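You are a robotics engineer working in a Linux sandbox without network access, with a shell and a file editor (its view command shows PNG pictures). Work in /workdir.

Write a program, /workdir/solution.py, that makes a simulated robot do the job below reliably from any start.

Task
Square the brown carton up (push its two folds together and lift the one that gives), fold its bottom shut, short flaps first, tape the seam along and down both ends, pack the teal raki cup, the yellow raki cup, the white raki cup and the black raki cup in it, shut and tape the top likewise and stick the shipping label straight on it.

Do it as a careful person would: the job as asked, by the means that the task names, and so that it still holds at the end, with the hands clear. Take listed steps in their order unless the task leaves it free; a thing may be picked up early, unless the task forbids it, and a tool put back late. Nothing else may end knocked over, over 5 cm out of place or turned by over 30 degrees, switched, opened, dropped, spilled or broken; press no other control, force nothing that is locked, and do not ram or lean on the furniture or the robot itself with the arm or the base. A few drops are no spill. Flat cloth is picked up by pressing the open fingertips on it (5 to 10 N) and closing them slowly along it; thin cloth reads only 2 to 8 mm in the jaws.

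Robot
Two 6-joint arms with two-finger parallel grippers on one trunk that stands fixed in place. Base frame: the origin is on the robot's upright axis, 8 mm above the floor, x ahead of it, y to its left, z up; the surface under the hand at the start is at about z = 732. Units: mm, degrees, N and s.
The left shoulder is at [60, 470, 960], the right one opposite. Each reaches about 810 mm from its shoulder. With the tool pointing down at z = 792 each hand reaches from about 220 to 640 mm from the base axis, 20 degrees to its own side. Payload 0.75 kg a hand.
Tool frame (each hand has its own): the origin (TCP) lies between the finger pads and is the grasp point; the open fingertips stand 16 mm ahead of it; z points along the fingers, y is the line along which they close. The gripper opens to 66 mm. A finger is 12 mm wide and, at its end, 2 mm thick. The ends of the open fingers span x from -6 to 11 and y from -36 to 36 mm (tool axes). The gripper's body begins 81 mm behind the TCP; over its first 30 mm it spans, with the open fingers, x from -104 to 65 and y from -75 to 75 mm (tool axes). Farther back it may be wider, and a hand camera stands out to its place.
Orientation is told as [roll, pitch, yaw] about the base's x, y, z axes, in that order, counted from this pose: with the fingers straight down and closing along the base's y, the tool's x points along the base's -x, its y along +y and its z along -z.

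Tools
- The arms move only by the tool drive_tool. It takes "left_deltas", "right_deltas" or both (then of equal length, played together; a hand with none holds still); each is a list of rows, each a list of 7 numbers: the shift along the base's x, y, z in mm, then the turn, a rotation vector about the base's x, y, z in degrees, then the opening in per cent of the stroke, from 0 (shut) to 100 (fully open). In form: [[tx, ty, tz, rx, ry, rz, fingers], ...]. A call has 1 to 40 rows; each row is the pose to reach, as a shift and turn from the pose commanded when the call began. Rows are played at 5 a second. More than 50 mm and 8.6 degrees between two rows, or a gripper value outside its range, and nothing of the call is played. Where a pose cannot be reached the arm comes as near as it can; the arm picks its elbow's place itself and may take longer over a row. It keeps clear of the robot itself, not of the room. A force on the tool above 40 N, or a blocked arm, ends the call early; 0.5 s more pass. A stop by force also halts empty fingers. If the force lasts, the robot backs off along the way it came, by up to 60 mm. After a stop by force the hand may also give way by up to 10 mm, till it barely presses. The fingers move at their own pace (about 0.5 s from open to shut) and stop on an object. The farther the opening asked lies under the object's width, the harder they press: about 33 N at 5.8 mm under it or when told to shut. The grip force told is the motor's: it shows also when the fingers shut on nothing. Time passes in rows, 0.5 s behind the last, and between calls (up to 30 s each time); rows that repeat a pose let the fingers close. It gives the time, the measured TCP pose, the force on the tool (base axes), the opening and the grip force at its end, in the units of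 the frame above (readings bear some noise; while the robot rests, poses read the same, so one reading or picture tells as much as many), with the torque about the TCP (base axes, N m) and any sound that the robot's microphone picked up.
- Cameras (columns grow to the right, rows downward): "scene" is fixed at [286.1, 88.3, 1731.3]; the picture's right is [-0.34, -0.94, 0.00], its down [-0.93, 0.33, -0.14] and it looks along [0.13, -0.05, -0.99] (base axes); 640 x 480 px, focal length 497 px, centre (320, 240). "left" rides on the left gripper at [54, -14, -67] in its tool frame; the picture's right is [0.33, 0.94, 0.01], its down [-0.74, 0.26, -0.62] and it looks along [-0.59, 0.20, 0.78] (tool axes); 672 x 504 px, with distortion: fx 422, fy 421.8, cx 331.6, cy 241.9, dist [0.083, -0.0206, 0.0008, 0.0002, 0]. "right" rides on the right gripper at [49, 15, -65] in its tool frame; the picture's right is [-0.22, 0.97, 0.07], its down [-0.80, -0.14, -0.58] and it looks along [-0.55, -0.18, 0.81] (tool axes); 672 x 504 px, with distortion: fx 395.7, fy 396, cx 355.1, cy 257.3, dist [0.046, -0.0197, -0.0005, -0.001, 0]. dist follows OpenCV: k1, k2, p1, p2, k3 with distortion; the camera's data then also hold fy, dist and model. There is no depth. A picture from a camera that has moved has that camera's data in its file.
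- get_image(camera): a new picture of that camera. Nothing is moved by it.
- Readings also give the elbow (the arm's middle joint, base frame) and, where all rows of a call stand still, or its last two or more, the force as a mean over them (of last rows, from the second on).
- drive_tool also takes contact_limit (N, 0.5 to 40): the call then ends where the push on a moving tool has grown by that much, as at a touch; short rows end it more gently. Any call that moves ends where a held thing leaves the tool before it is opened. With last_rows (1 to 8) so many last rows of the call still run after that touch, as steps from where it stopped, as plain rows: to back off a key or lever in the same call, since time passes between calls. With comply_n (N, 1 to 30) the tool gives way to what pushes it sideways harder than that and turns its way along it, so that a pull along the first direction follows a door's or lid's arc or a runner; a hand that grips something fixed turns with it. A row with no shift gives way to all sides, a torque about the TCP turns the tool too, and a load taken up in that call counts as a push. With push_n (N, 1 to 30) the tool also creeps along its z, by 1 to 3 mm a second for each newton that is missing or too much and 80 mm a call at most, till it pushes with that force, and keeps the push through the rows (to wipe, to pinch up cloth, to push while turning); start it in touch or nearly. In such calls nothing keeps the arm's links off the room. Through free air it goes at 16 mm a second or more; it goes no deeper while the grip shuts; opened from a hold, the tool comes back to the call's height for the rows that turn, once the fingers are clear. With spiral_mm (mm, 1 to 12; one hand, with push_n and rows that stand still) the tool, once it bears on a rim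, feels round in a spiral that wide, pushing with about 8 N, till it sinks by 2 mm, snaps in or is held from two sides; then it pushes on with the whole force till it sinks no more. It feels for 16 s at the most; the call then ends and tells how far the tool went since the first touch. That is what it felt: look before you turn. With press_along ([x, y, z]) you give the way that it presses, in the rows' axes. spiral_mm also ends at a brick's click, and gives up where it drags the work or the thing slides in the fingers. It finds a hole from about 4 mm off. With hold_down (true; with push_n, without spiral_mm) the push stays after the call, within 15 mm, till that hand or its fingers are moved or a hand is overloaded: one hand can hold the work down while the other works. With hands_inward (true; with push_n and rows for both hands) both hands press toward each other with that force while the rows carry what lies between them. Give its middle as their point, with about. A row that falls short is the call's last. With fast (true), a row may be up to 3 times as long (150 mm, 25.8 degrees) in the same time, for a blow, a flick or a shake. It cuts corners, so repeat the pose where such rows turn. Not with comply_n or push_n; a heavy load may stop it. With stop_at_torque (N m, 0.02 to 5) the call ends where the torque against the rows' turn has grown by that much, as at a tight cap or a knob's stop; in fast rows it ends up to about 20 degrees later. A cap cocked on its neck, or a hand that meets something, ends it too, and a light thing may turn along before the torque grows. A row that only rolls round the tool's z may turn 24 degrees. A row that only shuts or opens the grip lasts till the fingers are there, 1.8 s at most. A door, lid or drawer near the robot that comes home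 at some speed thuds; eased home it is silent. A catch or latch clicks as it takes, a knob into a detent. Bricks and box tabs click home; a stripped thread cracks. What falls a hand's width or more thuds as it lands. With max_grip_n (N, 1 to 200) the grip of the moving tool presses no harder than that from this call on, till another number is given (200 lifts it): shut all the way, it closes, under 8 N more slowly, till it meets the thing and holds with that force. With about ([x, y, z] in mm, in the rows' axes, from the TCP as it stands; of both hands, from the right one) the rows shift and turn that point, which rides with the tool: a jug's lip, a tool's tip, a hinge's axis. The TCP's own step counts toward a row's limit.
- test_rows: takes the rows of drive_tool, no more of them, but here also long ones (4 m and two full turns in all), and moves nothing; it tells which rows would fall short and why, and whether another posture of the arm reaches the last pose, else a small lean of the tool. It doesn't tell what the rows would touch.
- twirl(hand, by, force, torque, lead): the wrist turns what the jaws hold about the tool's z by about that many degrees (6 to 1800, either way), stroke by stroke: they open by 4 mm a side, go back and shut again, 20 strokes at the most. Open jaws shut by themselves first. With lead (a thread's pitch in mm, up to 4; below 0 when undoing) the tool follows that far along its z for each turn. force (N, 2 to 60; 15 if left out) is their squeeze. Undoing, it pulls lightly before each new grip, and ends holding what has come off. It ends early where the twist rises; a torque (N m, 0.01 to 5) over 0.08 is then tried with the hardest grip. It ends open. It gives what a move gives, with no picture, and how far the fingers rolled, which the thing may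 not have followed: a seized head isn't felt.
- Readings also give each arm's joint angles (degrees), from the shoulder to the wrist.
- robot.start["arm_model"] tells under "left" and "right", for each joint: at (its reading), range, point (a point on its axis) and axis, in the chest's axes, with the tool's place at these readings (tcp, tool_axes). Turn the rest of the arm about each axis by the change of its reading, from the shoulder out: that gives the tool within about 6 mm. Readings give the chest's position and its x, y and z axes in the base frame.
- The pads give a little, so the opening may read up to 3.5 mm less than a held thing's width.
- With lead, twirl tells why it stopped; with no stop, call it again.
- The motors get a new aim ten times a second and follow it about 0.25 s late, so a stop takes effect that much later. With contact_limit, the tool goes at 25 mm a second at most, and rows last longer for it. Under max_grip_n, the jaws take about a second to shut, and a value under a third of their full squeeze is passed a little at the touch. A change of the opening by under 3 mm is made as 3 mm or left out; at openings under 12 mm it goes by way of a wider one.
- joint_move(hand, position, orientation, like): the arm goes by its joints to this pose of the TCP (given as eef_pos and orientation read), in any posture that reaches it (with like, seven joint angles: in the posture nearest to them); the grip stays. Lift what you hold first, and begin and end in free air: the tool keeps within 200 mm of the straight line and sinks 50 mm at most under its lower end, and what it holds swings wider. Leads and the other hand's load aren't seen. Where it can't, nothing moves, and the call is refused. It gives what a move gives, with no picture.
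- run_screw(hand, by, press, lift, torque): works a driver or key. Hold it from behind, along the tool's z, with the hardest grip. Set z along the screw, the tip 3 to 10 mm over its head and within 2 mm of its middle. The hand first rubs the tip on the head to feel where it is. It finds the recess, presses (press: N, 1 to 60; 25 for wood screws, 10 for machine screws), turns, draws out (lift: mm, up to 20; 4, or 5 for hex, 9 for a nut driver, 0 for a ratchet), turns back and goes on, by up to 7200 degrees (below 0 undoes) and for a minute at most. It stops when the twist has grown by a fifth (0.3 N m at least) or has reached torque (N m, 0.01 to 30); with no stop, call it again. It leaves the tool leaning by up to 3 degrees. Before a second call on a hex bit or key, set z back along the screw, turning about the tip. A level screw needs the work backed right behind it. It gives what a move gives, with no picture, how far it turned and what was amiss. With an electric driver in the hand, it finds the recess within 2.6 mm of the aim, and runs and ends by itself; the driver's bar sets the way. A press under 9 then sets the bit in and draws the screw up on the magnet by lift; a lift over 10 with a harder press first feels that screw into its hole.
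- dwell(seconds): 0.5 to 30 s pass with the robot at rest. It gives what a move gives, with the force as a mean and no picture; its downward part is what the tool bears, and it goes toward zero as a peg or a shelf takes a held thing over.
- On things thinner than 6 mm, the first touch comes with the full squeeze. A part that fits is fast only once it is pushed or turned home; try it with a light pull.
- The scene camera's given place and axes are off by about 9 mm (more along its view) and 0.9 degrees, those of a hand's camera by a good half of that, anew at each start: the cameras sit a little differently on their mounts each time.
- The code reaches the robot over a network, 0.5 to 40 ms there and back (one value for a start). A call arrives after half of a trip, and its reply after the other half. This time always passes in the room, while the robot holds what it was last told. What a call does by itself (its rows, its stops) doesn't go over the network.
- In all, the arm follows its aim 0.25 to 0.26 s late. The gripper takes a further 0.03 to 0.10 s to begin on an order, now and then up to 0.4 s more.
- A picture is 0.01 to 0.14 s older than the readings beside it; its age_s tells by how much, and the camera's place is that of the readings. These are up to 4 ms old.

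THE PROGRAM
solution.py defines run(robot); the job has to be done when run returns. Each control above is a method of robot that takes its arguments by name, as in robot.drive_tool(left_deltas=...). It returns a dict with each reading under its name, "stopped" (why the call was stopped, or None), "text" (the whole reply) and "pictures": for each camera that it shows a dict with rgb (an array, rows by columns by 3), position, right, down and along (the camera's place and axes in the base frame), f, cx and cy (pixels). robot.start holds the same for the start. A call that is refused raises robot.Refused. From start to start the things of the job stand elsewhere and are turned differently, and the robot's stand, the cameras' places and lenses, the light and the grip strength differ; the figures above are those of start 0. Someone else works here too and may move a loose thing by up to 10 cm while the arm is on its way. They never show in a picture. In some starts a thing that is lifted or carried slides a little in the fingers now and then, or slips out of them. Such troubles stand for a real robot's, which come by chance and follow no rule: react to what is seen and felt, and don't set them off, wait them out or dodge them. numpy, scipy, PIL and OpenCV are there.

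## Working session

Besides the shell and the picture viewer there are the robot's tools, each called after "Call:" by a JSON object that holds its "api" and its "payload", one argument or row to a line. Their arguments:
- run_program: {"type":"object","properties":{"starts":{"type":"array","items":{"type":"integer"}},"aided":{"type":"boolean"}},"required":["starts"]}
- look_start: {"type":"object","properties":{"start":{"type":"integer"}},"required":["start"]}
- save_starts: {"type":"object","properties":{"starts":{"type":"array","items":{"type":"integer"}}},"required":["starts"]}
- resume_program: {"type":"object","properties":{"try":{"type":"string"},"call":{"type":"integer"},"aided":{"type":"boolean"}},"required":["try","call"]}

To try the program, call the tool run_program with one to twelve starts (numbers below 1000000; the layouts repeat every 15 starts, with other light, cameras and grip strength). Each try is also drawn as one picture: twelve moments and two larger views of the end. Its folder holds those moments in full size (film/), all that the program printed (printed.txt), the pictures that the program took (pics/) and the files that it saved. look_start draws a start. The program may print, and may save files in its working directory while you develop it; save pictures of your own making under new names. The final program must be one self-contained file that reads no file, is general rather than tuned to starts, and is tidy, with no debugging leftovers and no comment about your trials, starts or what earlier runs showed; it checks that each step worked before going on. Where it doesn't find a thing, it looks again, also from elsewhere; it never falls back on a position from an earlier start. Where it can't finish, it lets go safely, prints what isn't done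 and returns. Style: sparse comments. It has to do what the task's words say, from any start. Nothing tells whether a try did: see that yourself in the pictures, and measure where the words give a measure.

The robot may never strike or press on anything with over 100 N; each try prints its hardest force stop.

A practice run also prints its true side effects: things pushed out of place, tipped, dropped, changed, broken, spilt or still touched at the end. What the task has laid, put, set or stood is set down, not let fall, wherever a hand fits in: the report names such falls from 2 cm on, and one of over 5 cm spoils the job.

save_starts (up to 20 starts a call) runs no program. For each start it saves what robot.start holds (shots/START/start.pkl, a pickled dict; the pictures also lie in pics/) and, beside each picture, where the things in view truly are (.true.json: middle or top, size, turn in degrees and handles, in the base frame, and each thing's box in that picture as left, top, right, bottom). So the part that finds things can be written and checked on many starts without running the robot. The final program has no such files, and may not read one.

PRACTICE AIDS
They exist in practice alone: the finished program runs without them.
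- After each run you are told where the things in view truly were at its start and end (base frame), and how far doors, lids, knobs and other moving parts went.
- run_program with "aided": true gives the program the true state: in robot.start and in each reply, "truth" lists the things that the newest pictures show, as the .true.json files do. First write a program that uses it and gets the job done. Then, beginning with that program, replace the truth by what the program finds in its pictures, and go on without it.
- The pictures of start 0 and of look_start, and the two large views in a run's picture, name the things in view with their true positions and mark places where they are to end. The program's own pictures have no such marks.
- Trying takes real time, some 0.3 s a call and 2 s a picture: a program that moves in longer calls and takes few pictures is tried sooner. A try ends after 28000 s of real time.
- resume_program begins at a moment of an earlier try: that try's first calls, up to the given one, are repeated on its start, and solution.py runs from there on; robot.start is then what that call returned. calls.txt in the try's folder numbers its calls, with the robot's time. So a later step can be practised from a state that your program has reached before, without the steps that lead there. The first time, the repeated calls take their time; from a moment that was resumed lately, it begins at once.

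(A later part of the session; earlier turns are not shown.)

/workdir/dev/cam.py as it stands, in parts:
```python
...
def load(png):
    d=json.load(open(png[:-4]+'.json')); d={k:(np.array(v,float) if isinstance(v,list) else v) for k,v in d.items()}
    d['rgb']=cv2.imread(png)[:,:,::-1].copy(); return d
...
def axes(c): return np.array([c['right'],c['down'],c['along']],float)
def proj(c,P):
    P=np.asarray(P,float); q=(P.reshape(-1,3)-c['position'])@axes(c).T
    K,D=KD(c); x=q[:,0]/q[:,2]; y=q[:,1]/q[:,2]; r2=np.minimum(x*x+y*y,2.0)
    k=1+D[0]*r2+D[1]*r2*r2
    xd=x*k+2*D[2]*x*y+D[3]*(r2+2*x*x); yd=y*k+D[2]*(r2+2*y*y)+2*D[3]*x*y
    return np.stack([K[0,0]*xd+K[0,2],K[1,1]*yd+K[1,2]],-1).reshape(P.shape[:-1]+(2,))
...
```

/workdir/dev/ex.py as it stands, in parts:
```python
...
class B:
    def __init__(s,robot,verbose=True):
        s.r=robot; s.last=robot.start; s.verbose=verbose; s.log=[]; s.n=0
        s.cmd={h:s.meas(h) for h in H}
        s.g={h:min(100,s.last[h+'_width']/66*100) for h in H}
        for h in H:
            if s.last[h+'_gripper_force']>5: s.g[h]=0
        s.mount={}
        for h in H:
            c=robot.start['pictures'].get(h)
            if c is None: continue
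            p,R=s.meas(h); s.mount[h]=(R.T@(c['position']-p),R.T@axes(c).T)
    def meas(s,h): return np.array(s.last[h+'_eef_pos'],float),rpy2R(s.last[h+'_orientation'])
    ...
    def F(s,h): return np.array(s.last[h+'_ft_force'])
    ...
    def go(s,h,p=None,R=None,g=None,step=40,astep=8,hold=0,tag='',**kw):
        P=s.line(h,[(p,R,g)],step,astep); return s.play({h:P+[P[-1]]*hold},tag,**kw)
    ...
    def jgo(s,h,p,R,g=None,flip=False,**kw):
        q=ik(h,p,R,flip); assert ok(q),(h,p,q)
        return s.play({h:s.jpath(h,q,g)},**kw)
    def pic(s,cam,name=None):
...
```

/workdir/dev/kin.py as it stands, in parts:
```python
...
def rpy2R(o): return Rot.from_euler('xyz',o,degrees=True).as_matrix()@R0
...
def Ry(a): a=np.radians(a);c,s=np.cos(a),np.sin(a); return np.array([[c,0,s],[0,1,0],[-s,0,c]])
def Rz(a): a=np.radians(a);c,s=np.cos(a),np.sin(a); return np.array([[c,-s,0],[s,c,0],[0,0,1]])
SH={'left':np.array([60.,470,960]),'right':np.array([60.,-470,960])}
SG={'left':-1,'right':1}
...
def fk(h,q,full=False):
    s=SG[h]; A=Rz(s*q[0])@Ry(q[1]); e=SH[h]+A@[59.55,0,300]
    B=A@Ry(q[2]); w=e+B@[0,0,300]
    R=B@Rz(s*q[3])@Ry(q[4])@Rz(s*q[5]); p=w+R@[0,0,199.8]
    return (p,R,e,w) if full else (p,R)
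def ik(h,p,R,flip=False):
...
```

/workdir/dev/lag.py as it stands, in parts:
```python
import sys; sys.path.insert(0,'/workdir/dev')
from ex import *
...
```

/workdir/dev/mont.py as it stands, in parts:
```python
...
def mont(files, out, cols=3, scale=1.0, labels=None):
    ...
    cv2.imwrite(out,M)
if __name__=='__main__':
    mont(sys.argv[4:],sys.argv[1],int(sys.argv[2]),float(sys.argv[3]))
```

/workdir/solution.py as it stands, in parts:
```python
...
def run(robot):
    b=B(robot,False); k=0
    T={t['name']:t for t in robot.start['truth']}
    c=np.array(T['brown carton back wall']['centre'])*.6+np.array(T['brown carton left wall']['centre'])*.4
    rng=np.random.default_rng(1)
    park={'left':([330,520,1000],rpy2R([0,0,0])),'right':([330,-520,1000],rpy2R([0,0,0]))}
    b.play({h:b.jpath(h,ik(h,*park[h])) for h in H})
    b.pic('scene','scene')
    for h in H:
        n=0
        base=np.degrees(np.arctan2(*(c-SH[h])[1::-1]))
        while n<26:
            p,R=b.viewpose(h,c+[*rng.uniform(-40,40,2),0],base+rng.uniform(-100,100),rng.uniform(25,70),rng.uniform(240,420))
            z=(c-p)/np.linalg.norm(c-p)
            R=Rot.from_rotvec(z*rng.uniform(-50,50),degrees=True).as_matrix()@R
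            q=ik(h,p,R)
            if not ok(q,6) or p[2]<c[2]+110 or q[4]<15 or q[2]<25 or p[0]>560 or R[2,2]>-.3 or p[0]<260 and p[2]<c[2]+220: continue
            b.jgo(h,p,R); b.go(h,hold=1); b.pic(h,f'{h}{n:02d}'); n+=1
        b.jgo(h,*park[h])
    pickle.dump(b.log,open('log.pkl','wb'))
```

View /workdir/view/a.png

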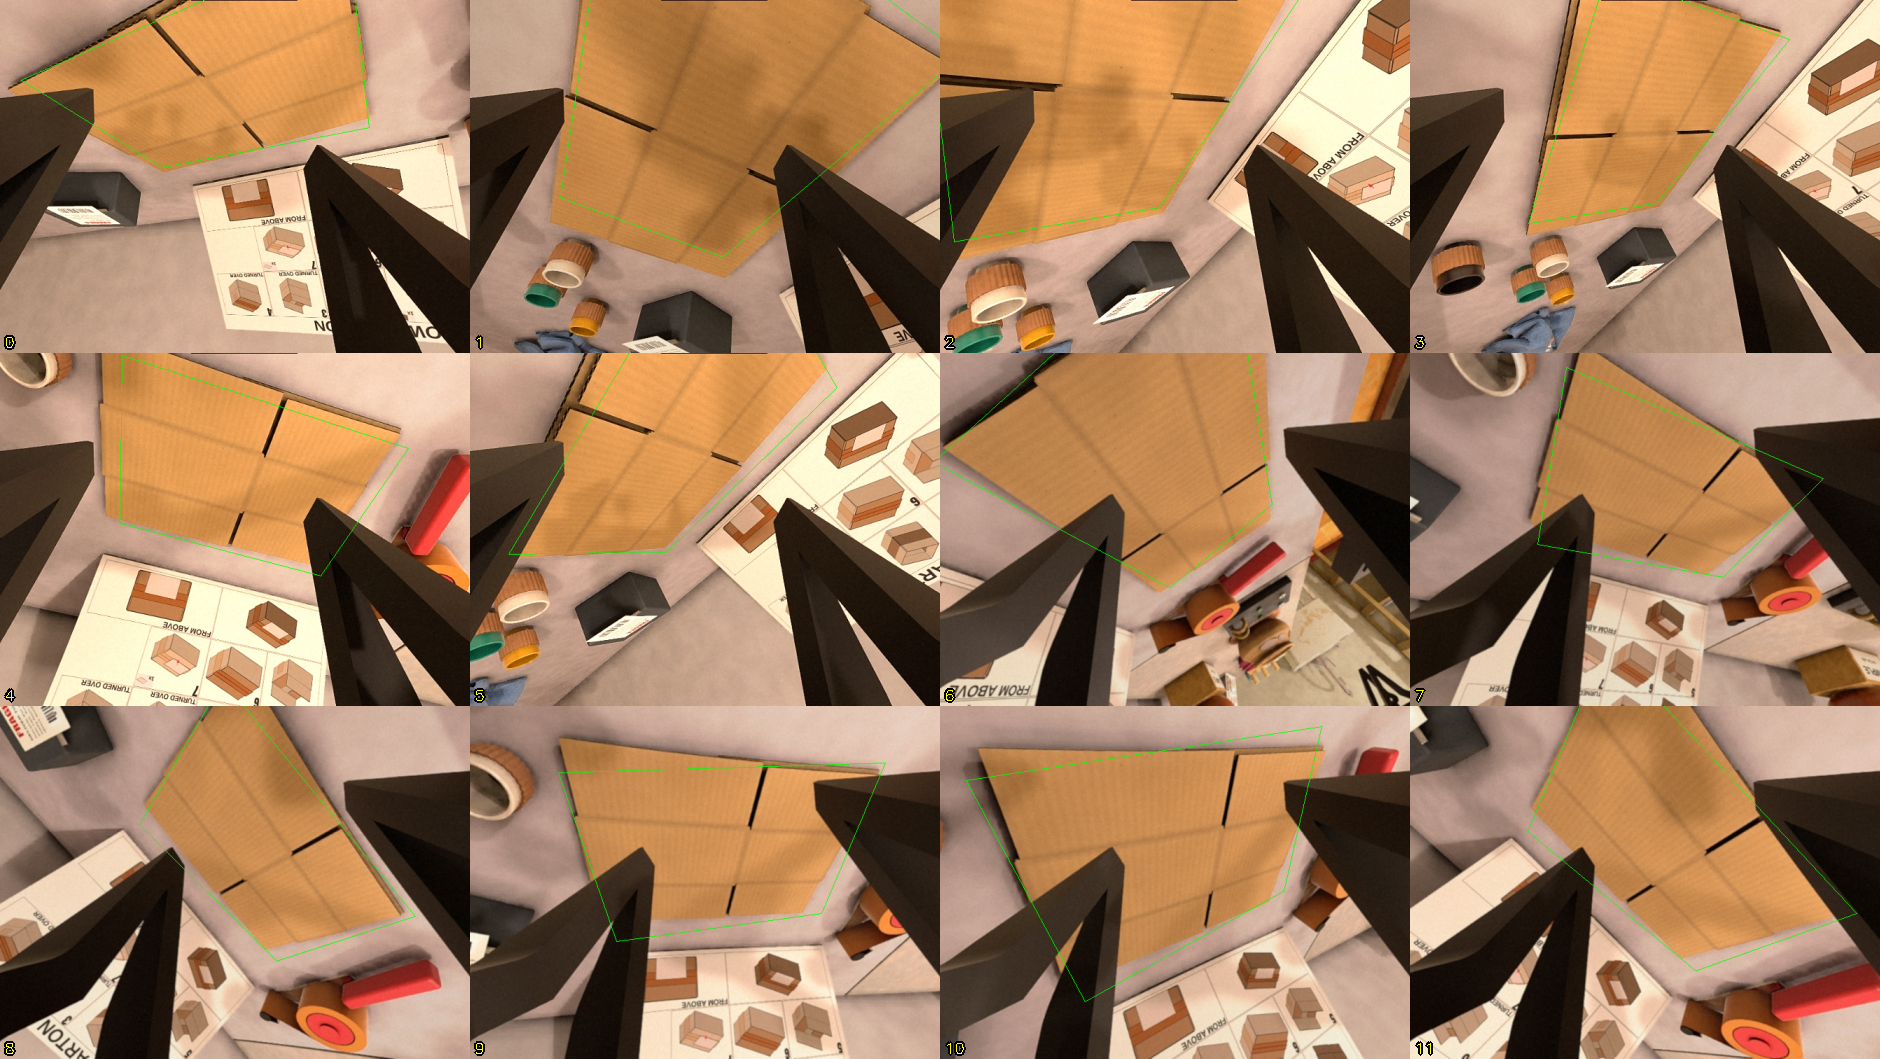

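```bash
cd /workdir; cat > dev/fitflat.py <<'E'
import sys; sys.path.insert(0,'/workdir/dev')
from ex import *; from mont import mont
from scipy.optimize import least_squares
from scipy.ndimage import map_coordinates
import glob
# dims: long flap inset, short flap inset, long half, short half, wall half long, wall half short
D0=np.array([2.,4.,115.,111.,45.7,41.7])
def edges(D):
    a,b,hl,hs,wl,ws=D
    zl=lambda u:(7+(u+95)*np.tan(np.radians(2))); zb=11.9
    E=[]
    # (p0,p1,outward)
    for s in(1,-1):
        E.append(([45+a,s*hl,zb],[235-a,s*hl,zb],[0,s,0]))
        E.append(([-95+b,s*hs,zl(-95+b)],[45-b,s*hs,zl(45-b)],[0,s,0]))
        E.append(([235-a,s*wl,zb],[235-a,s*hl,zb],[1,0,0]))
        E.append(([-95+b,s*ws,zl(-95+b)],[-95+b,s*hs,zl(-95+b)],[-1,0,0]))
        E.append(([45+a,s*wl,zb],[45+a,s*hs,zb],[-1,0,0]))
        E.append(([45-b,s*wl,zl(45-b)],[45-b,s*hs,zl(45-b)],[1,0,0]))
    E.append(([235,-wl,zb],[235,wl,zb],[1,0,0])); E.append(([-95,-ws,7],[-95,ws,7],[-1,0,0]))
    P=[];N=[];T=[];I=[]
    for i,(p,q,n) in enumerate(E):
        p=np.array(p);q=np.array(q); m=[30,22,10,10,10,10][i%6] if i<12 else 14
        for t in np.linspace(.08,.92,m): P.append(p+(q-p)*t);N.append(n);T.append((q-p)/np.linalg.norm(q-p));I.append(i)
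    return np.array(P),np.array(N,float),np.array(T),np.array(I)
def moved(c,x):
    d=dict(c); R=Rot.from_rotvec(x[3:],degrees=True).as_matrix(); d['position']=c['position']+x[:3]
    for k in('right','down','along'): d[k]=R@c[k]
    return d
def measure(c,lab,ref,P,N,T,w):
    uv=proj(c,P); t=proj(c,P+T)-uv; t/=np.linalg.norm(t,axis=1,keepdims=True); n=np.c_[t[:,1],-t[:,0]]
    n*=np.sign(((proj(c,P+N)-uv)*n).sum(1))[:,None]
    s=np.arange(-w-6,w+6.1,.5); S=uv[:,None]+n[:,None]*s[None,:,None]
    v=np.stack([map_coordinates(lab[...,k],[S[...,1],S[...,0]],order=1,cval=np.nan) for k in range(3)],-1)
    fing=map_coordinates(c['fing'],[S[...,1],S[...,0]],order=0,cval=1).max(1)
    inner=np.median(v[:,:8],1); good=np.isfinite(v).all((1,2))&(fing==0)&(np.linalg.norm((inner-ref)*[.3,1,1],axis=1)<14)&(((P-c['position'])@c['along'])>30)
    dist=np.linalg.norm((v-inner[:,None])*[.5,1,1],axis=2)
    off=np.zeros(len(P))
    for i in np.where(good)[0]:
        k=np.argmax(dist[i]>14)
        if k<4 or k>len(s)-7: good[i]=False; continue
        top=dist[i,k:k+6].max(); k=np.argmax(dist[i]>top/2); off[i]=s[k]-.5*(dist[i,k]-top/2)/(dist[i,k]-dist[i,k-1]+1e-6)
    return good,uv+n*off[:,None],n
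def truthpose(run):
    T={}
    for f in glob.glob(run+'/my/*.json'): T.update(json.load(open(f))['truth'])
    M={'back wall':(140,0),'left wall':(-25,0),'right wall':(165,0),'back top flap':(140,81.3),'back bottom flap':(140,-81.3),'front top flap':(0,81.3),'front bottom flap':(0,-81.3),'left top flap':(-25,77.3),'left bottom flap':(-25,-77.3),'right top flap':(165,77.3),'right bottom flap':(165,-77.3)}
    K=[k for k in M if k in T]; A=np.array([M[k] for k in K]); Bm=np.array([T[k]['centre'][:2] for k in K])
    r=least_squares(lambda x:(A@Rz(x[2])[:2,:2].T+x[:2]-Bm).ravel(),[400,0,T['inside']['yaw']])
    zs={'back wall':10.15,'left wall':7.7,'right wall':4.2,'front top flap':1.75,'label feeder':37.5}
    z=np.mean([T[k]['centre'][2]-v for k,v in zs.items() if k in T]+[T['inside']['top'][2]-73.5])
    return np.array([*r.x[:2],z]),Rz(r.x[2])
if __name__=='__main__':
  for run in sys.argv[1:]:
    o,Rc=truthpose(run); out={}; ims=[]; obs=[]
    D=D0
    P,N,T,I=edges(D); P=P@Rc.T+o;N=N@Rc.T;T=T@Rc.T
    for h in H:
        fs=sorted(glob.glob(f'{run}/my/{h}*.png')); cs=[load(f) for f in fs]
        fing=cv2.dilate((np.percentile([c['rgb'].max(2) for c in cs],80,axis=0)<95).astype(np.uint8),np.ones((5,5)))
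        for f,c in zip(fs,cs):
            c['fing']=fing; lab=cv2.cvtColor(cv2.GaussianBlur(c['rgb'],(0,0),.8),cv2.COLOR_RGB2LAB).astype(float)
            G=np.array([[u,v,10] for u in range(-50,200,20) for v in range(-80,81,20)])@Rc.T+o; g=proj(c,G).round().astype(int)
            g=g[(g[:,0]>0)&(g[:,0]<671)&(g[:,1]>0)&(g[:,1]<503)]; g=g[fing[g[:,1],g[:,0]]==0]; ref=np.median(lab[g[:,1],g[:,0]],0)
            x=np.zeros(6)
            for w in(55,40,25,12,6,4,3):
                good,q,n=measure(moved(c,x),lab,ref,P,N,T,w)
                if w>12: good&=~((I%6>=4)&(I<12))
                fun=lambda x:np.r_[((proj(moved(c,x),P[good])-q[good])*n[good]).sum(1),x[:3]/60*w/3,x[3:]/20]
                r=least_squares(fun,x,loss='soft_l1' if w>6 else 'cauchy',f_scale=max(.5,w/8)); x=r.x
            cov=np.linalg.inv(r.jac.T@r.jac)
            out[f]=dict(x=x,sd=np.sqrt(np.diag(cov)),res=np.median(np.abs(r.fun)),good=good,q=q,n=n,h=h,c={k:v for k,v in c.items() if k not in('rgb','fing','truth')})
            im=c['rgb'][:,:,::-1].copy()
            for u in proj(moved(c,x),P[good]): cv2.circle(im,tuple(u.round().astype(int)),1,(0,255,0),-1)
            ims.append(im)
    V=[v for v in out.values() if v['res']<.8]
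    def fun(z):
        P=edges(z[:6])[0]@Rc.T+o
        return np.concatenate([np.r_[((proj(moved(v['c'],z[6+6*i:12+6*i]),P[v['good']])-v['q'][v['good']])*v['n'][v['good']]).sum(1),z[6+6*i:12+6*i]/50] for i,v in enumerate(V)]+[(z[:6]-D0)*.1])
    r=least_squares(fun,np.r_[D,np.concatenate([v['x'] for v in V])],loss='cauchy',f_scale=.5,max_nfev=8)
    print(run,o,'dims',r.x[:6].round(2),np.median(np.abs(r.fun)),len(V))
    for i,v in enumerate(V): v['x']=r.x[6+6*i:12+6*i]
    pickle.dump((out,edges(r.x[:6])[0]@Rc.T+o),open(run+'/fit.pkl','wb'))
    mont(ims[:4]+ims[26:30],'view/a.png',4,.7)
E
time python3 dev/fitflat.py runs/005_start7 runs/005_start3 runs/005_start14; cat > dev/errs.py <<'E'
import sys; sys.path.insert(0,'/workdir/dev')
from ex import *
out,P=pickle.load(open(sys.argv[1]+'/fit.pkl','rb'))
for f,v in out.items():
    if v['res']>.8 or v['sd'][:3].max()>2: continue
    h=v['h'];st=v['c']['state']; p=np.array(st[h+'_eef_pos']);R=rpy2R(st[h+'_orientation']); x=v['x']
    dR=Rot.from_rotvec(x[3:],degrees=True).as_matrix(); dp=v['c']['position']+x[:3]+dR@(p-v['c']['position'])-p
    print(f[-11:-4],np.delete(st[h+'_joint angles'],2).round().astype(int),'dp',dp,'dr',x[3:],'tool dr',R.T@x[3:],'sd %.1f'%v['sd'][:3].max())
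E
python3 dev/errs.py runs/005_start7
```

```text
runs/005_start7 [471.7  71.  749.7] dims [  2.8   3.  116.4 112.5  45.7  41.7] 0.12197846826393816 48
runs/005_start3 [471.4 156.4 739.7] dims [  2.7   3.  116.5 112.6  41.8  48.8] 0.13231587157902563 52
runs/005_start14 [455.2 132.4 743.4] dims [  2.7   3.1 116.4 112.6  45.5  41.5] 0.1488101395243664 52
/left00 [ 61   3 116 -18  36  30] dp [10.1 -3.5 -7.4] dr [ 2.3 -1.6 -1.6] tool dr [-1.8  0.3  2.7] sd 0.8
/left01 [ 38  34  71  13  75 -46] dp [  1.1  -1.4 -11.6] dr [ 3.5 -0.3 -1.7] tool dr [-0.6  3.6  1.3] sd 1.0
/left03 [ 61   0 123 -30  40  -2] dp [10.7 -4.6 -6.3] dr [ 2.2 -1.8 -1.5] tool dr [-1.6  1.1  2.6] sd 0.8
/left04 [ 60  46  24   5 103  60] dp [  7.8   2.6 -10.9] dr [ 2.6 -1.8  1.3] tool dr [-2.7 -1.9 -1. ] sd 1.4
/left05 [ 71  16 104 -39  54  27] dp [12.7 -4.7 -1.1] dr [ 1.6 -2.5 -1.3] tool dr [-2.5 -0.4  2. ] sd 1.1
/left06 [ 63  10 100  -8  49  73] dp [10.4  1.2 -7.7] dr [ 2.3 -1.8 -1.2] tool dr [-1.7 -1.5  2.2] sd 1.0
/left07 [ 38  21 102  32  38 -48] dp [ -1.1  -7.3 -11.3] dr [ 2.6  0.2 -2.8] tool dr [0.5 2.8 2.6] sd 0.9
/left08 [ 47  30  56   4  98 -20] dp [  5.5   0.7 -10. ] dr [ 3.4 -1.2  0.2] tool dr [-2.5  2.6 -0.5] sd 1.6
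/left09 [ 67  43  48 -18  77 109] dp [10.9  3.4 -5.5] dr [ 2.3 -2.6  0.3] tool dr [-0.  -3.4  0.7] sd 1.8
/left12 [62 28 73 -9 66 73] dp [10.8  2.3 -7.8] dr [ 2.6 -2.3 -0.5] tool dr [-2.  -2.4  1.4] sd 1.0
/left13 [ 41  28  79  11  65 -62] dp [  1.1  -2.3 -11.7] dr [ 3.4 -0.5 -1.3] tool dr [0.3 3.4 1.4] sd 0.9
/left15 [ 60  18  97 -28  54  -8] dp [10.3 -3.3 -4.6] dr [ 2.4 -1.9 -1. ] tool dr [-2.1  1.4  1.9] sd 0.9
/left16 [ 69  25  74 -11  72  84] dp [12.   2.8 -6.8] dr [ 2.3 -2.6 -0.3] tool dr [-1.5 -2.9  1.1] sd 1.7
/left17 [66 17 81 -9 76 22] dp [11.8  0.9 -7.3] dr [ 2.4 -2.3 -0.4] tool dr [-3.2  0.   0.9] sd 0.9
/left18 [57  8 99  1 52 48] dp [ 9.5  0.5 -9.8] dr [ 2.6 -1.5 -1.2] tool dr [-2.4 -0.6  2.1] sd 1.2
/left19 [ 55  34  52  -4 101   4] dp [ 7.8  2.3 -7.9] dr [ 3.  -1.8  0.3] tool dr [-3.2  1.2 -0.7] sd 1.1
/left20 [  46   32   65   -6   71 -106] dp [  1.9   0.1 -10.1] dr [ 3.4 -1.2 -0.3] tool dr [2.4 2.5 1.1] sd 1.7
/left21 [ 65  34  56  -8  67 106] dp [ 9.8  1.9 -8.5] dr [ 2.4 -2.2  0.1] tool dr [-0.5 -3.   1.2] sd 1.2
/left22 [46 42 47 18 89 34] dp [  4.7   0.6 -13.5] dr [ 3.4 -1.1 -0.3] tool dr [-3.6 -0.4 -0.1] sd 1.0
/left24 [57 27 74 -4 76 14] dp [ 8.9  1.3 -8.4] dr [ 2.8 -1.8 -0.6] tool dr [-3.2  0.6  0.8] sd 0.8
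/left25 [ 17  37  62  38  98 -46] dp [ -3.3  -6.4 -12.8] dr [ 3.8  0.9 -1.6] tool dr [-0.8  4.1 -0.8] sd 1.9
right00 [ 27  48  49  27  93 -55] dp [ 1.4 -1.2 -1.9] dr [-0.8 -3.7  5.5] tool dr [ 2.1  2.6 -5.8] sd 0.9
right01 [51 17 87  2 71  6] dp [ 1.2 -1.2  4.6] dr [-1.6 -3.5  6.8] tool dr [ 2.9 -1.  -7.1] sd 1.1
right03 [53 26 74  7 74 29] dp [ 0.3 -0.5  4.4] dr [-1.4 -3.7  6.5] tool dr [ 2.6 -1.9 -6.9] sd 0.9
right04 [39 21 98 36 50 -1] dp [-4.2 -3.6 -0.6] dr [-1.7 -4.9  6.5] tool dr [ 2.5 -0.2 -8. ] sd 0.7
right05 [ 63  46  46 -18 100   2] dp [0.3 4.2 9.2] dr [-2.  -1.7  6. ] tool dr [ 3.4 -1.1 -5.5] sd 1.0
right06 [ 74  18  84 -23  56 120] dp [-5.4  4.2  8.9] dr [-2.8 -4.3  6.2] tool dr [-1.7 -1.7 -7.7] sd 1.4
right10 [ 51  12 112  -3  36  -8] dp [-2.2  1.9  4.7] dr [-2.3 -4.   7.6] tool dr [ 1.7 -0.7 -8.7] sd 0.8
right11 [ 48  18  74  -8  81 -56] dp [1.  0.8 6.5] dr [-2.5 -3.   6. ] tool dr [ 2.5  1.9 -6.4] sd 2.0
right12 [ 70  30  88 -38  46 115] dp [-8.3  7.2  8.3] dr [-3.4 -3.5  6.9] tool dr [-1.7 -1.6 -8.1] sd 0.5
right13 [58 17 93  7 48 75] dp [-3.7  0.5  4.9] dr [-2.  -4.7  6.6] tool dr [ 0.4 -2.2 -8.1] sd 1.2
right15 [ 27  19  84  16  74 -66] dp [-0.5 -1.2  1.2] dr [-2.2 -3.6  6.2] tool dr [ 1.9  2.6 -6.8] sd 1.8
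right16 [53 24 78  5 61 55] dp [-2.2 -0.1  5. ] dr [-2.3 -4.3  6.4] tool dr [ 1.3 -2.5 -7.5] sd 1.0
right17 [51 11 94  1 66 -5] dp [ 1.3 -0.9  4.2] dr [-1.8 -3.7  6.8] tool dr [ 2.9 -0.5 -7.4] sd 1.2
right18 [ 53  16  87 -15  70 -20] dp [0.5 3.2 7.4] dr [-2.7 -2.8  6.8] tool dr [ 3.2  0.  -7.1] sd 1.1
right19 [ 68  34  47 -12 104  17] dp [0.4 3.  8.6] dr [-1.5 -2.4  5.6] tool dr [ 3.  -1.7 -5.3] sd 1.7
right23 [ 25  20  90  31  77 -30] dp [-1.9 -3.6 -3. ] dr [-1.3 -4.3  5.9] tool dr [ 3.2  1.3 -6.6] sd 1.2
right24 [  41   38   66    4   65 -105] dp [0.9 2.6 4.9] dr [-2.3 -3.1  6.9] tool dr [-0.2  2.5 -7.5] sd 1.0
right25 [ 69  33  68 -20  66 116] dp [-4.2  5.3  8.9] dr [-2.8 -3.5  6.3] tool dr [-1.6 -2.3 -7.3] sd 1.5
real	0m49.253s
user	0m52.543s
sys	0m0.838s
```

```bash
cd /workdir; cat > dev/fitarm.py <<'E'
import sys; sys.path.insert(0,'/workdir/dev')
from ex import *
from scipy.optimize import least_squares
np.set_printoptions(precision=2)
def joints(h,q):
    s=SG[h]; A0=Rz(s*q[0]); A=A0@Ry(q[1]); e=SH[h]+A@[59.55,0,300]; Bm=A@Ry(q[2]); w=e+Bm@[0,0,300]
    C=Bm@Rz(s*q[3]); R=C@Ry(q[4])@Rz(s*q[5])
    ax=np.array([[0,0,s],A0[:,1],A0[:,1],s*Bm[:,2],C[:,1],s*R[:,2]]); pt=np.array([SH[h],SH[h],e,w,w,w])
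    ms=[(1,.79,SH[h]+A@[21,0,228]),(2,.32,e+Bm@[0,0,106]),(3,.41,e+Bm@[0,0,251]),(4,.115,w+R@[0,0,47]),(5,.25,w+R@[0,0,110]),(5,.42,w+R@[-10,0,120])]
    tau=np.array([sum(np.cross(c-pt[j],[0,0,-9.81*m])@ax[j] for k,m,c in ms if k>=j) for j in range(6)])/1000
    return tau
def run(runf,h,use):
    out,P=pickle.load(open(runf+'/fit.pkl','rb'))
    V=[v for v in out.values() if v['h']==h and v['res']<.8]
    for v in V:
        st=v['c']['state']; p=np.array(st[h+'_eef_pos']);R=rpy2R(st[h+'_orientation'])
        v['qj']=ik(h,p,R); v['tau']=joints(h,v['qj']); v['m']=(R.T@(v['c']['position']-p),R.T@axes(v['c']).T)
    blocks={'off':(6,5),'cam':(6,[5,5,5,1,1,1]),'sag':(6,2),'play':(6,1),'base':(6,[5,5,5,1,1,1]),'gain':(6,.02),'len':(2,3)}
    sl={};n=0;sd=[]
    for k in use: sl[k]=slice(n,n+blocks[k][0]); n+=blocks[k][0]; sd+=list(np.ones(blocks[k][0])*blocks[k][1])
    def cam(v,z):
        g=lambda k:z[sl[k]] if k in sl else np.zeros(blocks[k][0])
        q=v['qj']*(1+g('gain'))+g('off')+g('sag')*v['tau']+g('play')*np.tanh(v['tau']/.05)
        p,R,e,w=fk(h,q,True); p=p+(e-SH[h])/306*g('len')[0]+(w-e)/300*g('len')[1]
        Rb=Rot.from_rotvec(g('base')[3:],degrees=True).as_matrix(); p=SH[h]+Rb@(p-SH[h])+g('base')[:3]; R=Rb@R
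        c=dict(v['c']); c['position']=p+R@(v['m'][0]+g('cam')[:3]); A=R@Rot.from_rotvec(g('cam')[3:],degrees=True).as_matrix()@v['m'][1]
        c['right'],c['down'],c['along']=A.T; return c
    def fun(z): return np.concatenate([((proj(cam(v,z),P[v['good']])-v['q'][v['good']])*v['n'][v['good']]).sum(1) for v in V]+[z/sd])
    r=least_squares(fun,np.zeros(n),loss='soft_l1',f_scale=1,max_nfev=30); r=least_squares(fun,r.x,loss='cauchy',f_scale=.7,max_nfev=30)
    print(runf[-7:],h,'med %.2f p90 %.2f'%tuple(np.percentile(np.abs(r.fun),[50,90])),*[f'{k} {r.x[s]}' for k,s in sl.items()])
for s in(7,3,14):
  for h in H:
    for use in(['off','cam'],['off','cam','sag'],['off','cam','sag','play'],['off','cam','sag','play','base','gain','len']): run(f'runs/005_start{s}',h,use)
E
time python3 dev/fitarm.py
```

```text
_start7 left med 0.69 p90 1.89 off [ 0.7  -0.05  0.02 -3.33  1.02  0.27] cam [-6.25 -0.13 11.17  0.06  0.28 -0.43]
_start7 left med 0.36 p90 1.11 off [ 0.79  0.94  0.44 -3.41  1.3   0.38] cam [-5.77  0.48  9.02  0.19  0.21 -0.45] sag [-0.   -0.06 -0.29 -0.33  0.44 -5.96]
_start7 left med 0.33 p90 1.11 off [ 0.79  0.91  0.44 -3.41  1.3   0.51] cam [-5.73  0.7   9.14  0.2   0.21 -0.31] sag [-0.   -0.06 -0.3  -0.36  0.26 -0.09] play [-0.    0.03  0.02  0.01  0.05 -0.28]
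_start7 left med 0.20 p90 0.65 off [ 0.99  0.15  0.33 -3.36  0.97  1.04] cam [-3.67  0.45  8.13  0.25 -0.06 -0.03] sag [ 0.   -0.06 -0.11  0.08  0.52 -0.03] play [ 0.    0.01  0.01  0.03  0.02 -0.06] base [ 7.35 -3.63  0.7   0.14  0.   -0.04] gain [0.   0.01 0.   0.   0.   0.  ] len [-1.47 -1.11]
_start7 right med 0.20 p90 0.62 off [ 1.26 -0.03  0.14 -3.25 -0.71 -4.28] cam [ 1.37 -1.04 -5.07  0.13 -0.22 -0.49]
_start7 right med 0.20 p90 0.60 off [ 1.26  0.07 -0.02 -3.25 -0.68 -4.2 ] cam [ 1.51 -1.09 -5.02  0.13 -0.24 -0.58] sag [-0.   -0.01  0.03  0.02  0.   -0.63]
_start7 right med 0.20 p90 0.59 off [ 1.26  0.06 -0.02 -3.25 -0.68  8.27] cam [  2.26 -11.24  -5.02   0.1   -0.25 -13.05] sag [-0.   -0.01  0.03  0.03 -0.04 -0.01] play [ 0.    0.   -0.    0.    0.01 -0.04]
_start7 right med 0.17 p90 0.52 off [ 1.11 -0.16 -0.2  -3.27 -0.62 -4.79] cam [ 1.52 -1.15 -5.34  0.14 -0.25 -0.18] sag [ 0.   -0.03  0.06 -0.36 -0.15 -0.03] play [ 0.   -0.01 -0.01  0.01  0.    0.05] base [-2.05  0.95 -0.84 -0.29  0.27  0.04] gain [-0.  0.  0. -0.  0. -0.] len [1.03 0.16]
_start3 left med 1.02 p90 2.69 off [-0.13 -0.47  0.47 -1.73  1.22  1.15] cam [ 0.57  0.42  2.73 -0.32 -0.01 -0.05]
_start3 left med 0.45 p90 1.41 off [ 0.03  1.14  0.16 -1.85  1.92  1.04] cam [ 2.79  0.06  2.17 -0.28 -0.4  -0.37] sag [-0.   -0.1  -0.24 -0.36  0.49 -6.87]
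_start3 left med 0.43 p90 1.39 off [ 0.03  1.14  0.11 -1.84  1.92  1.19] cam [ 2.83  0.23  2.09 -0.28 -0.39 -0.2 ] sag [ 0.   -0.1  -0.23 -0.35  0.02 -0.03] play [-0.    0.04  0.   -0.01  0.08 -0.3 ]
_start3 left med 0.17 p90 0.46 off [ 0.53  0.14 -0.33 -1.78  1.74  1.73] cam [ 5.24  0.11  0.62 -0.14 -0.64 -0.07] sag [-0.   -0.04  0.12 -0.51 -0.09  0.02] play [ 0.    0.01 -0.01  0.03  0.02  0.12] base [ 8.55 -1.67  0.69  0.03 -0.05 -0.02] gain [-0.    0.01  0.   -0.    0.   -0.  ] len [-1.06 -0.29]
_start3 right med 0.30 p90 0.80 off [ 1.97  0.48 -0.55 -4.71 -0.6   0.02] cam [ 4.04 -2.37  6.81 -0.38 -0.74 -0.61]
_start3 right med 0.26 p90 0.80 off [ 1.98  0.33 -0.64 -4.71 -0.58 -0.28] cam [ 3.97 -2.15  7.62 -0.4  -0.75 -0.31] sag [-0.    0.    0.04  0.21  0.09 -0.08]
_start3 right med 0.26 p90 0.79 off [ 1.98  0.32 -0.64 -4.71 -0.57 -0.22] cam [ 3.99 -2.19  7.58 -0.4  -0.75 -0.37] sag [-0.    0.    0.05  0.19  0.1  -0.05] play [-0.    0.01 -0.02  0.   -0.01 -0.  ]
_start3 right med 0.18 p90 0.71 off [ 1.55  0.15 -0.5  -4.74 -0.57 -0.86] cam [ 3.79 -2.65  6.52 -0.41 -0.68 -0.05] sag [-0.   -0.02  0.04  0.21  0.05  0.05] play [ 0.    0.01 -0.02 -0.01 -0.01  0.03] base [-3.67  3.79 -2.2  -0.09 -0.01  0.05] gain [-0.  0. -0.  0.  0. -0.] len [-0.4  -0.14]
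start14 left med 0.42 p90 1.17 off [ 0.07  0.4  -0.38  0.44 -0.25 -2.34] cam [ 8.67  1.93  0.35 -0.17 -0.94  0.32]
start14 left med 0.32 p90 0.88 off [ 0.04 -0.07 -0.33  0.46 -0.47 -2.7 ] cam [ 7.79  1.6   0.37 -0.18 -0.79 -0.01] sag [ 0.    0.03  0.08  0.05 -0.22  0.75]
start14 left med 0.30 p90 0.84 off [ 0.04 -0.04 -0.32  0.46 -0.46 -2.72] cam [ 7.85  1.62  0.19 -0.17 -0.8  -0.03] sag [ 0.    0.03  0.08 -0.07 -0.04  0.02] play [-0.   -0.   -0.01  0.02 -0.03  0.01]
start14 left med 0.17 p90 0.50 off [-0.02  1.04 -0.6   0.45 -0.58 -2.77] cam [ 6.88  2.16  1.49 -0.15 -0.68  0.07] sag [-0.   -0.03  0.06  0.13  0.17 -0.01] play [ 0.    0.04 -0.02 -0.   -0.    0.08] base [-4.97  1.72  0.41 -0.25 -0.48  0.  ] gain [-0.  0. -0. -0.  0. -0.] len [0.4  0.97]
start14 right med 0.23 p90 0.83 off [-0.61  0.11 -0.16  1.62  0.3   0.59] cam [-4.95  1.07  3.58 -0.12 -0.44 -0.16]
start14 right med 0.21 p90 0.70 off [-0.6  -0.18 -0.04  1.62  0.22  0.59] cam [-5.17  0.9   3.84 -0.15 -0.4  -0.15] sag [ 0.    0.02  0.01  0.01 -0.01 -0.52]
start14 right med 0.21 p90 0.71 off [-0.6  -0.17 -0.05  1.62  0.23  0.62] cam [-5.16  0.89  3.83 -0.15 -0.4  -0.19] sag [-0.    0.02  0.01 -0.    0.03 -0.04] play [ 0.   -0.01 -0.    0.01 -0.01 -0.03]
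start14 right med 0.18 p90 0.69 off [-0.46  0.46 -0.12  1.63  0.42  0.61] cam [-5.85  1.23  2.76 -0.15 -0.31 -0.05] sag [-0.   -0.07  0.05 -0.24 -0.2  -0.06] play [-0.    0.02 -0.    0.01 -0.   -0.03] base [-0.21 -1.81 -2.96  0.12 -0.21 -0.02] gain [-0.    0.01 -0.   -0.   -0.   -0.  ] len [0.61 0.7 ]
real	0m48.630s
user	1m29.725s
sys	0m0.232s
```

```bash
cd /workdir; cat > solution.py <<'E'
import sys; sys.path.insert(0,'/workdir/dev')
from ex import *
def run(robot):
    b=B(robot,False); h='left'
    p=np.array([430,150,900.]);R=rpy2R([0,-35,-50]); b.jgo(h,p,R)
    def rep(t):
        pm,Rm=b.meas(h); print(t,b.cmd[h][0],'e',pm-b.cmd[h][0],Rot.from_matrix(Rm@b.cmd[h][1].T).as_rotvec(degrees=True),'dq',b.q(h)-ik(h,*b.cmd[h]),'F',b.F(h))
    rep('arr'); b.go(h,hold=10); rep('hold'); b.last=robot.dwell(seconds=5); rep('dwell')
    for ax in (2,1,0):
        for d in [6]*4+[-6]*5:
            p=p+np.eye(3)[ax]*d; b.go(h,p); rep('s')
    for d in([0,0,80],[0,0,-80],[0,80,0],[0,-80,0]):
        for st in (4,):
            p=p+d; b.go(h,p,step=st); rep('slow')
    t=p.copy()
    for i in range(5):
        b.go(h,b.cmd[h][0]+t-b.meas(h)[0]); print('servo',b.meas(h)[0]-t)
    b.jgo('left',[400,170,1080],rpy2R([0,-54,-90]))
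    for i,a in enumerate((0,90,-90,45)):
        b.jgo('right',[380,-150,930],rpy2R([0,0,a]),g=100 if i<3 else 0); b.go('right',hold=3); b.pic('left',f'h{i}')
    b.jgo('right',[380,-150,930],rpy2R([0,0,-90]),g=0); b.go('right',hold=3); b.pic('left',f'h4')
    b.jgo('right',[380,-150,870],rpy2R([0,0,0]),g=0); b.go('right',hold=3); b.pic('left',f'h5')
E
```

```text
(no output)
```

Call:
{"api": "run_program", "payload": {
  "starts": [7]
}}

```text
start 7: the program ran to its end; ended at 84 s after 58 calls; force stops 0; side effects: none; picture: runs/006_start7/film.png
truly, at the start (base frame, mm): brown carton middle [472.0, 71.0, 751.0], turned -90.0 degrees; teal raki cup middle [374.0, -305.0, 774.0], turned -58.0 degrees; brown carton inside top [432.0, 71.0, 823.0], turned -90.0 degrees; yellow raki cup middle [446.0, -394.0, 774.0], turned 70.0 degrees; white raki cup middle [393.0, -216.0, 774.0], turned 126.0 degrees; black raki cup middle [278.0, -176.0, 774.0], turned 14.0 degrees; shipping label middle [570.0, -307.0, 825.0], turned -116.0 degrees; brown carton left bottom flap middle [394.0, 96.0, 758.0], turned to 0.0 degrees (shut 90.0, open 0.0); brown carton front bottom flap middle [390.0, 70.0, 751.0], turned to 0.0 degrees (shut 90.0, open 0.0); brown carton back bottom flap middle [391.0, -69.0, 760.0], turned to 0.0 degrees (shut 90.0, open 0.0); brown carton left wall middle [472.0, 96.0, 758.0], turned to 2.0 degrees (shut 90.0, open 0.0); brown carton back wall middle [473.0, -69.0, 760.0], turned to 178.0 degrees (shut 90.0, open 0.0); label feeder middle [594.0, -319.0, 787.0], turned -116.0 degrees; brown carton right wall middle [473.0, -94.0, 754.0], turned to 2.0 degrees (shut 90.0, open 0.0); brown carton left top flap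 middle [549.0, 97.0, 758.0], turned to 0.0 degrees (shut 90.0, open 0.0); brown carton front top flap middle [553.0, 71.0, 751.0], turned to 0.0 degrees (shut 90.0, open 0.0)
truly, at the end (base frame, mm): teal raki cup middle [374.0, -305.0, 774.0], turned -58.0 degrees; brown carton inside top [432.0, 71.0, 823.0], turned -90.0 degrees; yellow raki cup middle [446.0, -394.0, 774.0], turned 70.0 degrees; white raki cup middle [393.0, -216.0, 774.0], turned 126.0 degrees; black raki cup middle [278.0, -176.0, 774.0], turned 14.0 degrees; shipping label middle [570.0, -307.0, 825.0], turned -116.0 degrees; brown carton back bottom flap middle [391.0, -69.0, 760.0], turned to 0.0 degrees (shut 90.0, open 0.0); brown carton back wall middle [473.0, -69.0, 760.0], turned to 178.0 degrees (shut 90.0, open 0.0); brown carton back top flap middle [554.0, -68.0, 760.0], turned to 0.0 degrees (shut 90.0, open 0.0); brown carton front bottom flap middle [390.0, 70.0, 751.0], turned to 0.0 degrees (shut 90.0, open 0.0); brown carton left bottom flap middle [394.0, 96.0, 758.0], turned to 0.0 degrees (shut 90.0, open 0.0); brown carton left wall middle [472.0, 96.0, 758.0], turned to 2.0 degrees (shut 90.0, open 0.0); label feeder middle [594.0, -319.0, 787.0], turned -116.0 degrees; brown carton front top flap middle [553.0, 71.0, 751.0], turned to 0.0 degrees (shut 90.0, open 0.0); brown carton left top flap middle [549.0, 97.0, 758.0], turned to 0.0 degrees (shut 90.0, open 0.0); red tape gun middle [500.0, 289.0, 779.0], turned 14.0 degrees
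truly, parts that move: brown carton left bottom flap turns from 90 (shut) to 0 (open) degrees: 0 at the start, 0 to 0 on the way, 0 at the end; brown carton front bottom flap turns from 90 (shut) to 0 (open) degrees: 0 at the start, 0 to 0 on the way, 0 at the end; brown carton back bottom flap turns from 90 (shut) to 0 (open) degrees: 0 at the start, 0 to 0 on the way, 0 at the end; brown carton left wall turns from 90 (shut) to 0 (open) degrees: 2 at the start, 2 to 2 on the way, 2 at the end; brown carton back wall turns from 90 (shut) to 0 (open) degrees: 178 at the start, 178 to 178 on the way, 178 at the end; brown carton right wall turns from 90 (shut) to 0 (open) degrees: 2 at the start, 2 to 2 on the way, 2 at the end; brown carton left top flap turns from 90 (shut) to 0 (open) degrees: 0 at the start, 0 to 0 on the way, 0 at the end; brown carton front top flap turns from 90 (shut) to 0 (open) degrees: 0 at the start, 0 to 0 on the way, 0 at the end
-3.5 -1.3  3.8] [-0.6  1.3 -1. ] dq [-0.4 -0.5 -0.4  2.7  2.2 -2.7] F [ 0.8 -0.8  0.5]
s [430. 162. 894.] e [-3.9 -1.  -0.7] [-0.2  1.8 -1. ] dq [-0.4  0.1 -0.5  2.6  2.2 -2.6] F [ 2.  -0.8  0.3]
s [430. 168. 894.] e [-3.4 -1.3 -1.7] [-0.1  1.8 -0.9] dq [-0.4  0.3 -0.6  2.3  2.4 -2.4] F [ 1.6 -2.5 -0.3]
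s [430. 174. 894.] e [-4.2 -1.3 -1.3] [-0.2  1.8 -1. ] dq [-0.3  0.2 -0.5  2.2  2.4 -2.2] F [ 1.6 -2.1 -0.7]
s [430. 168. 894.] e [-4.   6.2 -1.7] [-0.   2.  -0.6] dq [-1.1 -0.4  0.4  2.8  2.4 -3.2] F [ 0.5  2.  -0.6]
s [430. 162. 894.] e [-3.6  5.5  3. ] [-0.4  1.5 -0.6] dq [-1.  -0.9  0.4  2.9  2.2 -3.1] F [-0.9  1.2 -0.5]
s [430. 156. 894.] e [-3.9  5.7  2.4] [-0.2  1.5 -0.5] dq [-1.1 -0.9  0.5  3.   2.2 -3.2] F [-1.2  1.5 -0.1]
s [430. 150. 894.] e [-4.4  6.   2.4] [-0.2  1.5 -0.5] dq [-1.  -1.   0.6  3.1  2.1 -3.5] F [-2.2  1.7  0.7]
s [430. 144. 894.] e [-3.1  5.9  2.5] [-0.3  1.4 -0.6] dq [-1.1 -1.   0.5  3.4  2.  -3.7] F [-1.6  0.7  1.2]
s [436. 144. 894.] e [-6.1  2.9  2.9] [-0.3  1.5 -0.7] dq [-0.5 -1.   0.6  2.9  1.8 -2.9] F [-2.4  1.4  0.4]
s [442. 144. 894.] e [-7.5  1.2  2.8] [-0.4  1.5 -1. ] dq [-0.2 -1.   0.6  2.7  1.9 -2.6] F [-2.4  1.1 -0.1]
s [448. 144. 894.] e [-7.   1.2  2.5] [-0.4  1.5 -0.9] dq [-0.3 -0.9  0.5  2.5  1.9 -2.5] F [-1.6  0.6  0.2]
s [454. 144. 894.] e [-7.3  1.7  2.1] [-0.4  1.5 -0.9] dq [-0.3 -0.9  0.6  2.6  1.9 -2.6] F [-2.1  1.5  1.6]
s [448. 144. 894.] e [-0.4  1.6  2.3] [-0.5  1.3 -0.8] dq [-0.9 -0.1 -0.6  2.9  2.1 -3.2] F [ 0.9 -0.5 -0.5]
s [442. 144. 894.] e [-0.2  3.6 -3.8] [ 0.   1.8 -0.5] dq [-1.1  0.4 -0.5  3.   2.2 -3.2] F [ 2.6 -1.2 -0.7]
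s [436. 144. 894.] e [-0.5  2.8 -3. ] [ 0.   1.8 -0.7] dq [-0.9  0.5 -0.5  3.   2.1 -3.3] F [ 2.1 -1.7 -0.7]
s [430. 144. 894.] e [-0.1  3.6 -2. ] [-0.1  1.8 -0.6] dq [-1.1  0.3 -0.6  3.2  2.2 -3.6] F [ 1.9 -1.6  0.3]
s [424. 144. 894.] e [-0.5  4.1 -2.7] [ 0.   1.8 -0.6] dq [-1.1  0.3 -0.4  3.5  2.1 -3.9] F [ 3.  -0.5 -1.3]
slow [424. 144. 974.] e [-1.2  5.1 -8.8] [ 0.5  2.4 -0.5] dq [-1.1  0.8  0.1  2.6  1.7 -2.7] F [ 0.3  0.3 -2. ]
slow [424. 144. 894.] e [0.7 2.4 9.1] [-0.8  0.9 -0.4] dq [-1.  -1.  -0.6  3.1  2.3 -3.1] F [ 0.7 -0.7  1.2]
slow [424. 224. 894.] e [-3.6 -1.4  1.4] [-0.5  1.6 -1. ] dq [-0.4  0.  -0.7  0.7  2.7 -0.8] F [ 1.6 -1.7 -0.4]
slow [424. 144. 894.] e [-3.2  6.5  2.8] [-0.3  1.4 -0.5] dq [-1.2 -1.   0.6  3.5  1.9 -3.8] F [-1.6  1.4 -0.5]
servo [-1.1  0.  -0.3]
servo [-0.1 -0.8  0. ]
servo [ 0.3 -1.1 -0.2]
servo [-0.1 -1.  -0.4]
servo [-0.2 -1.3 -0.3]
```

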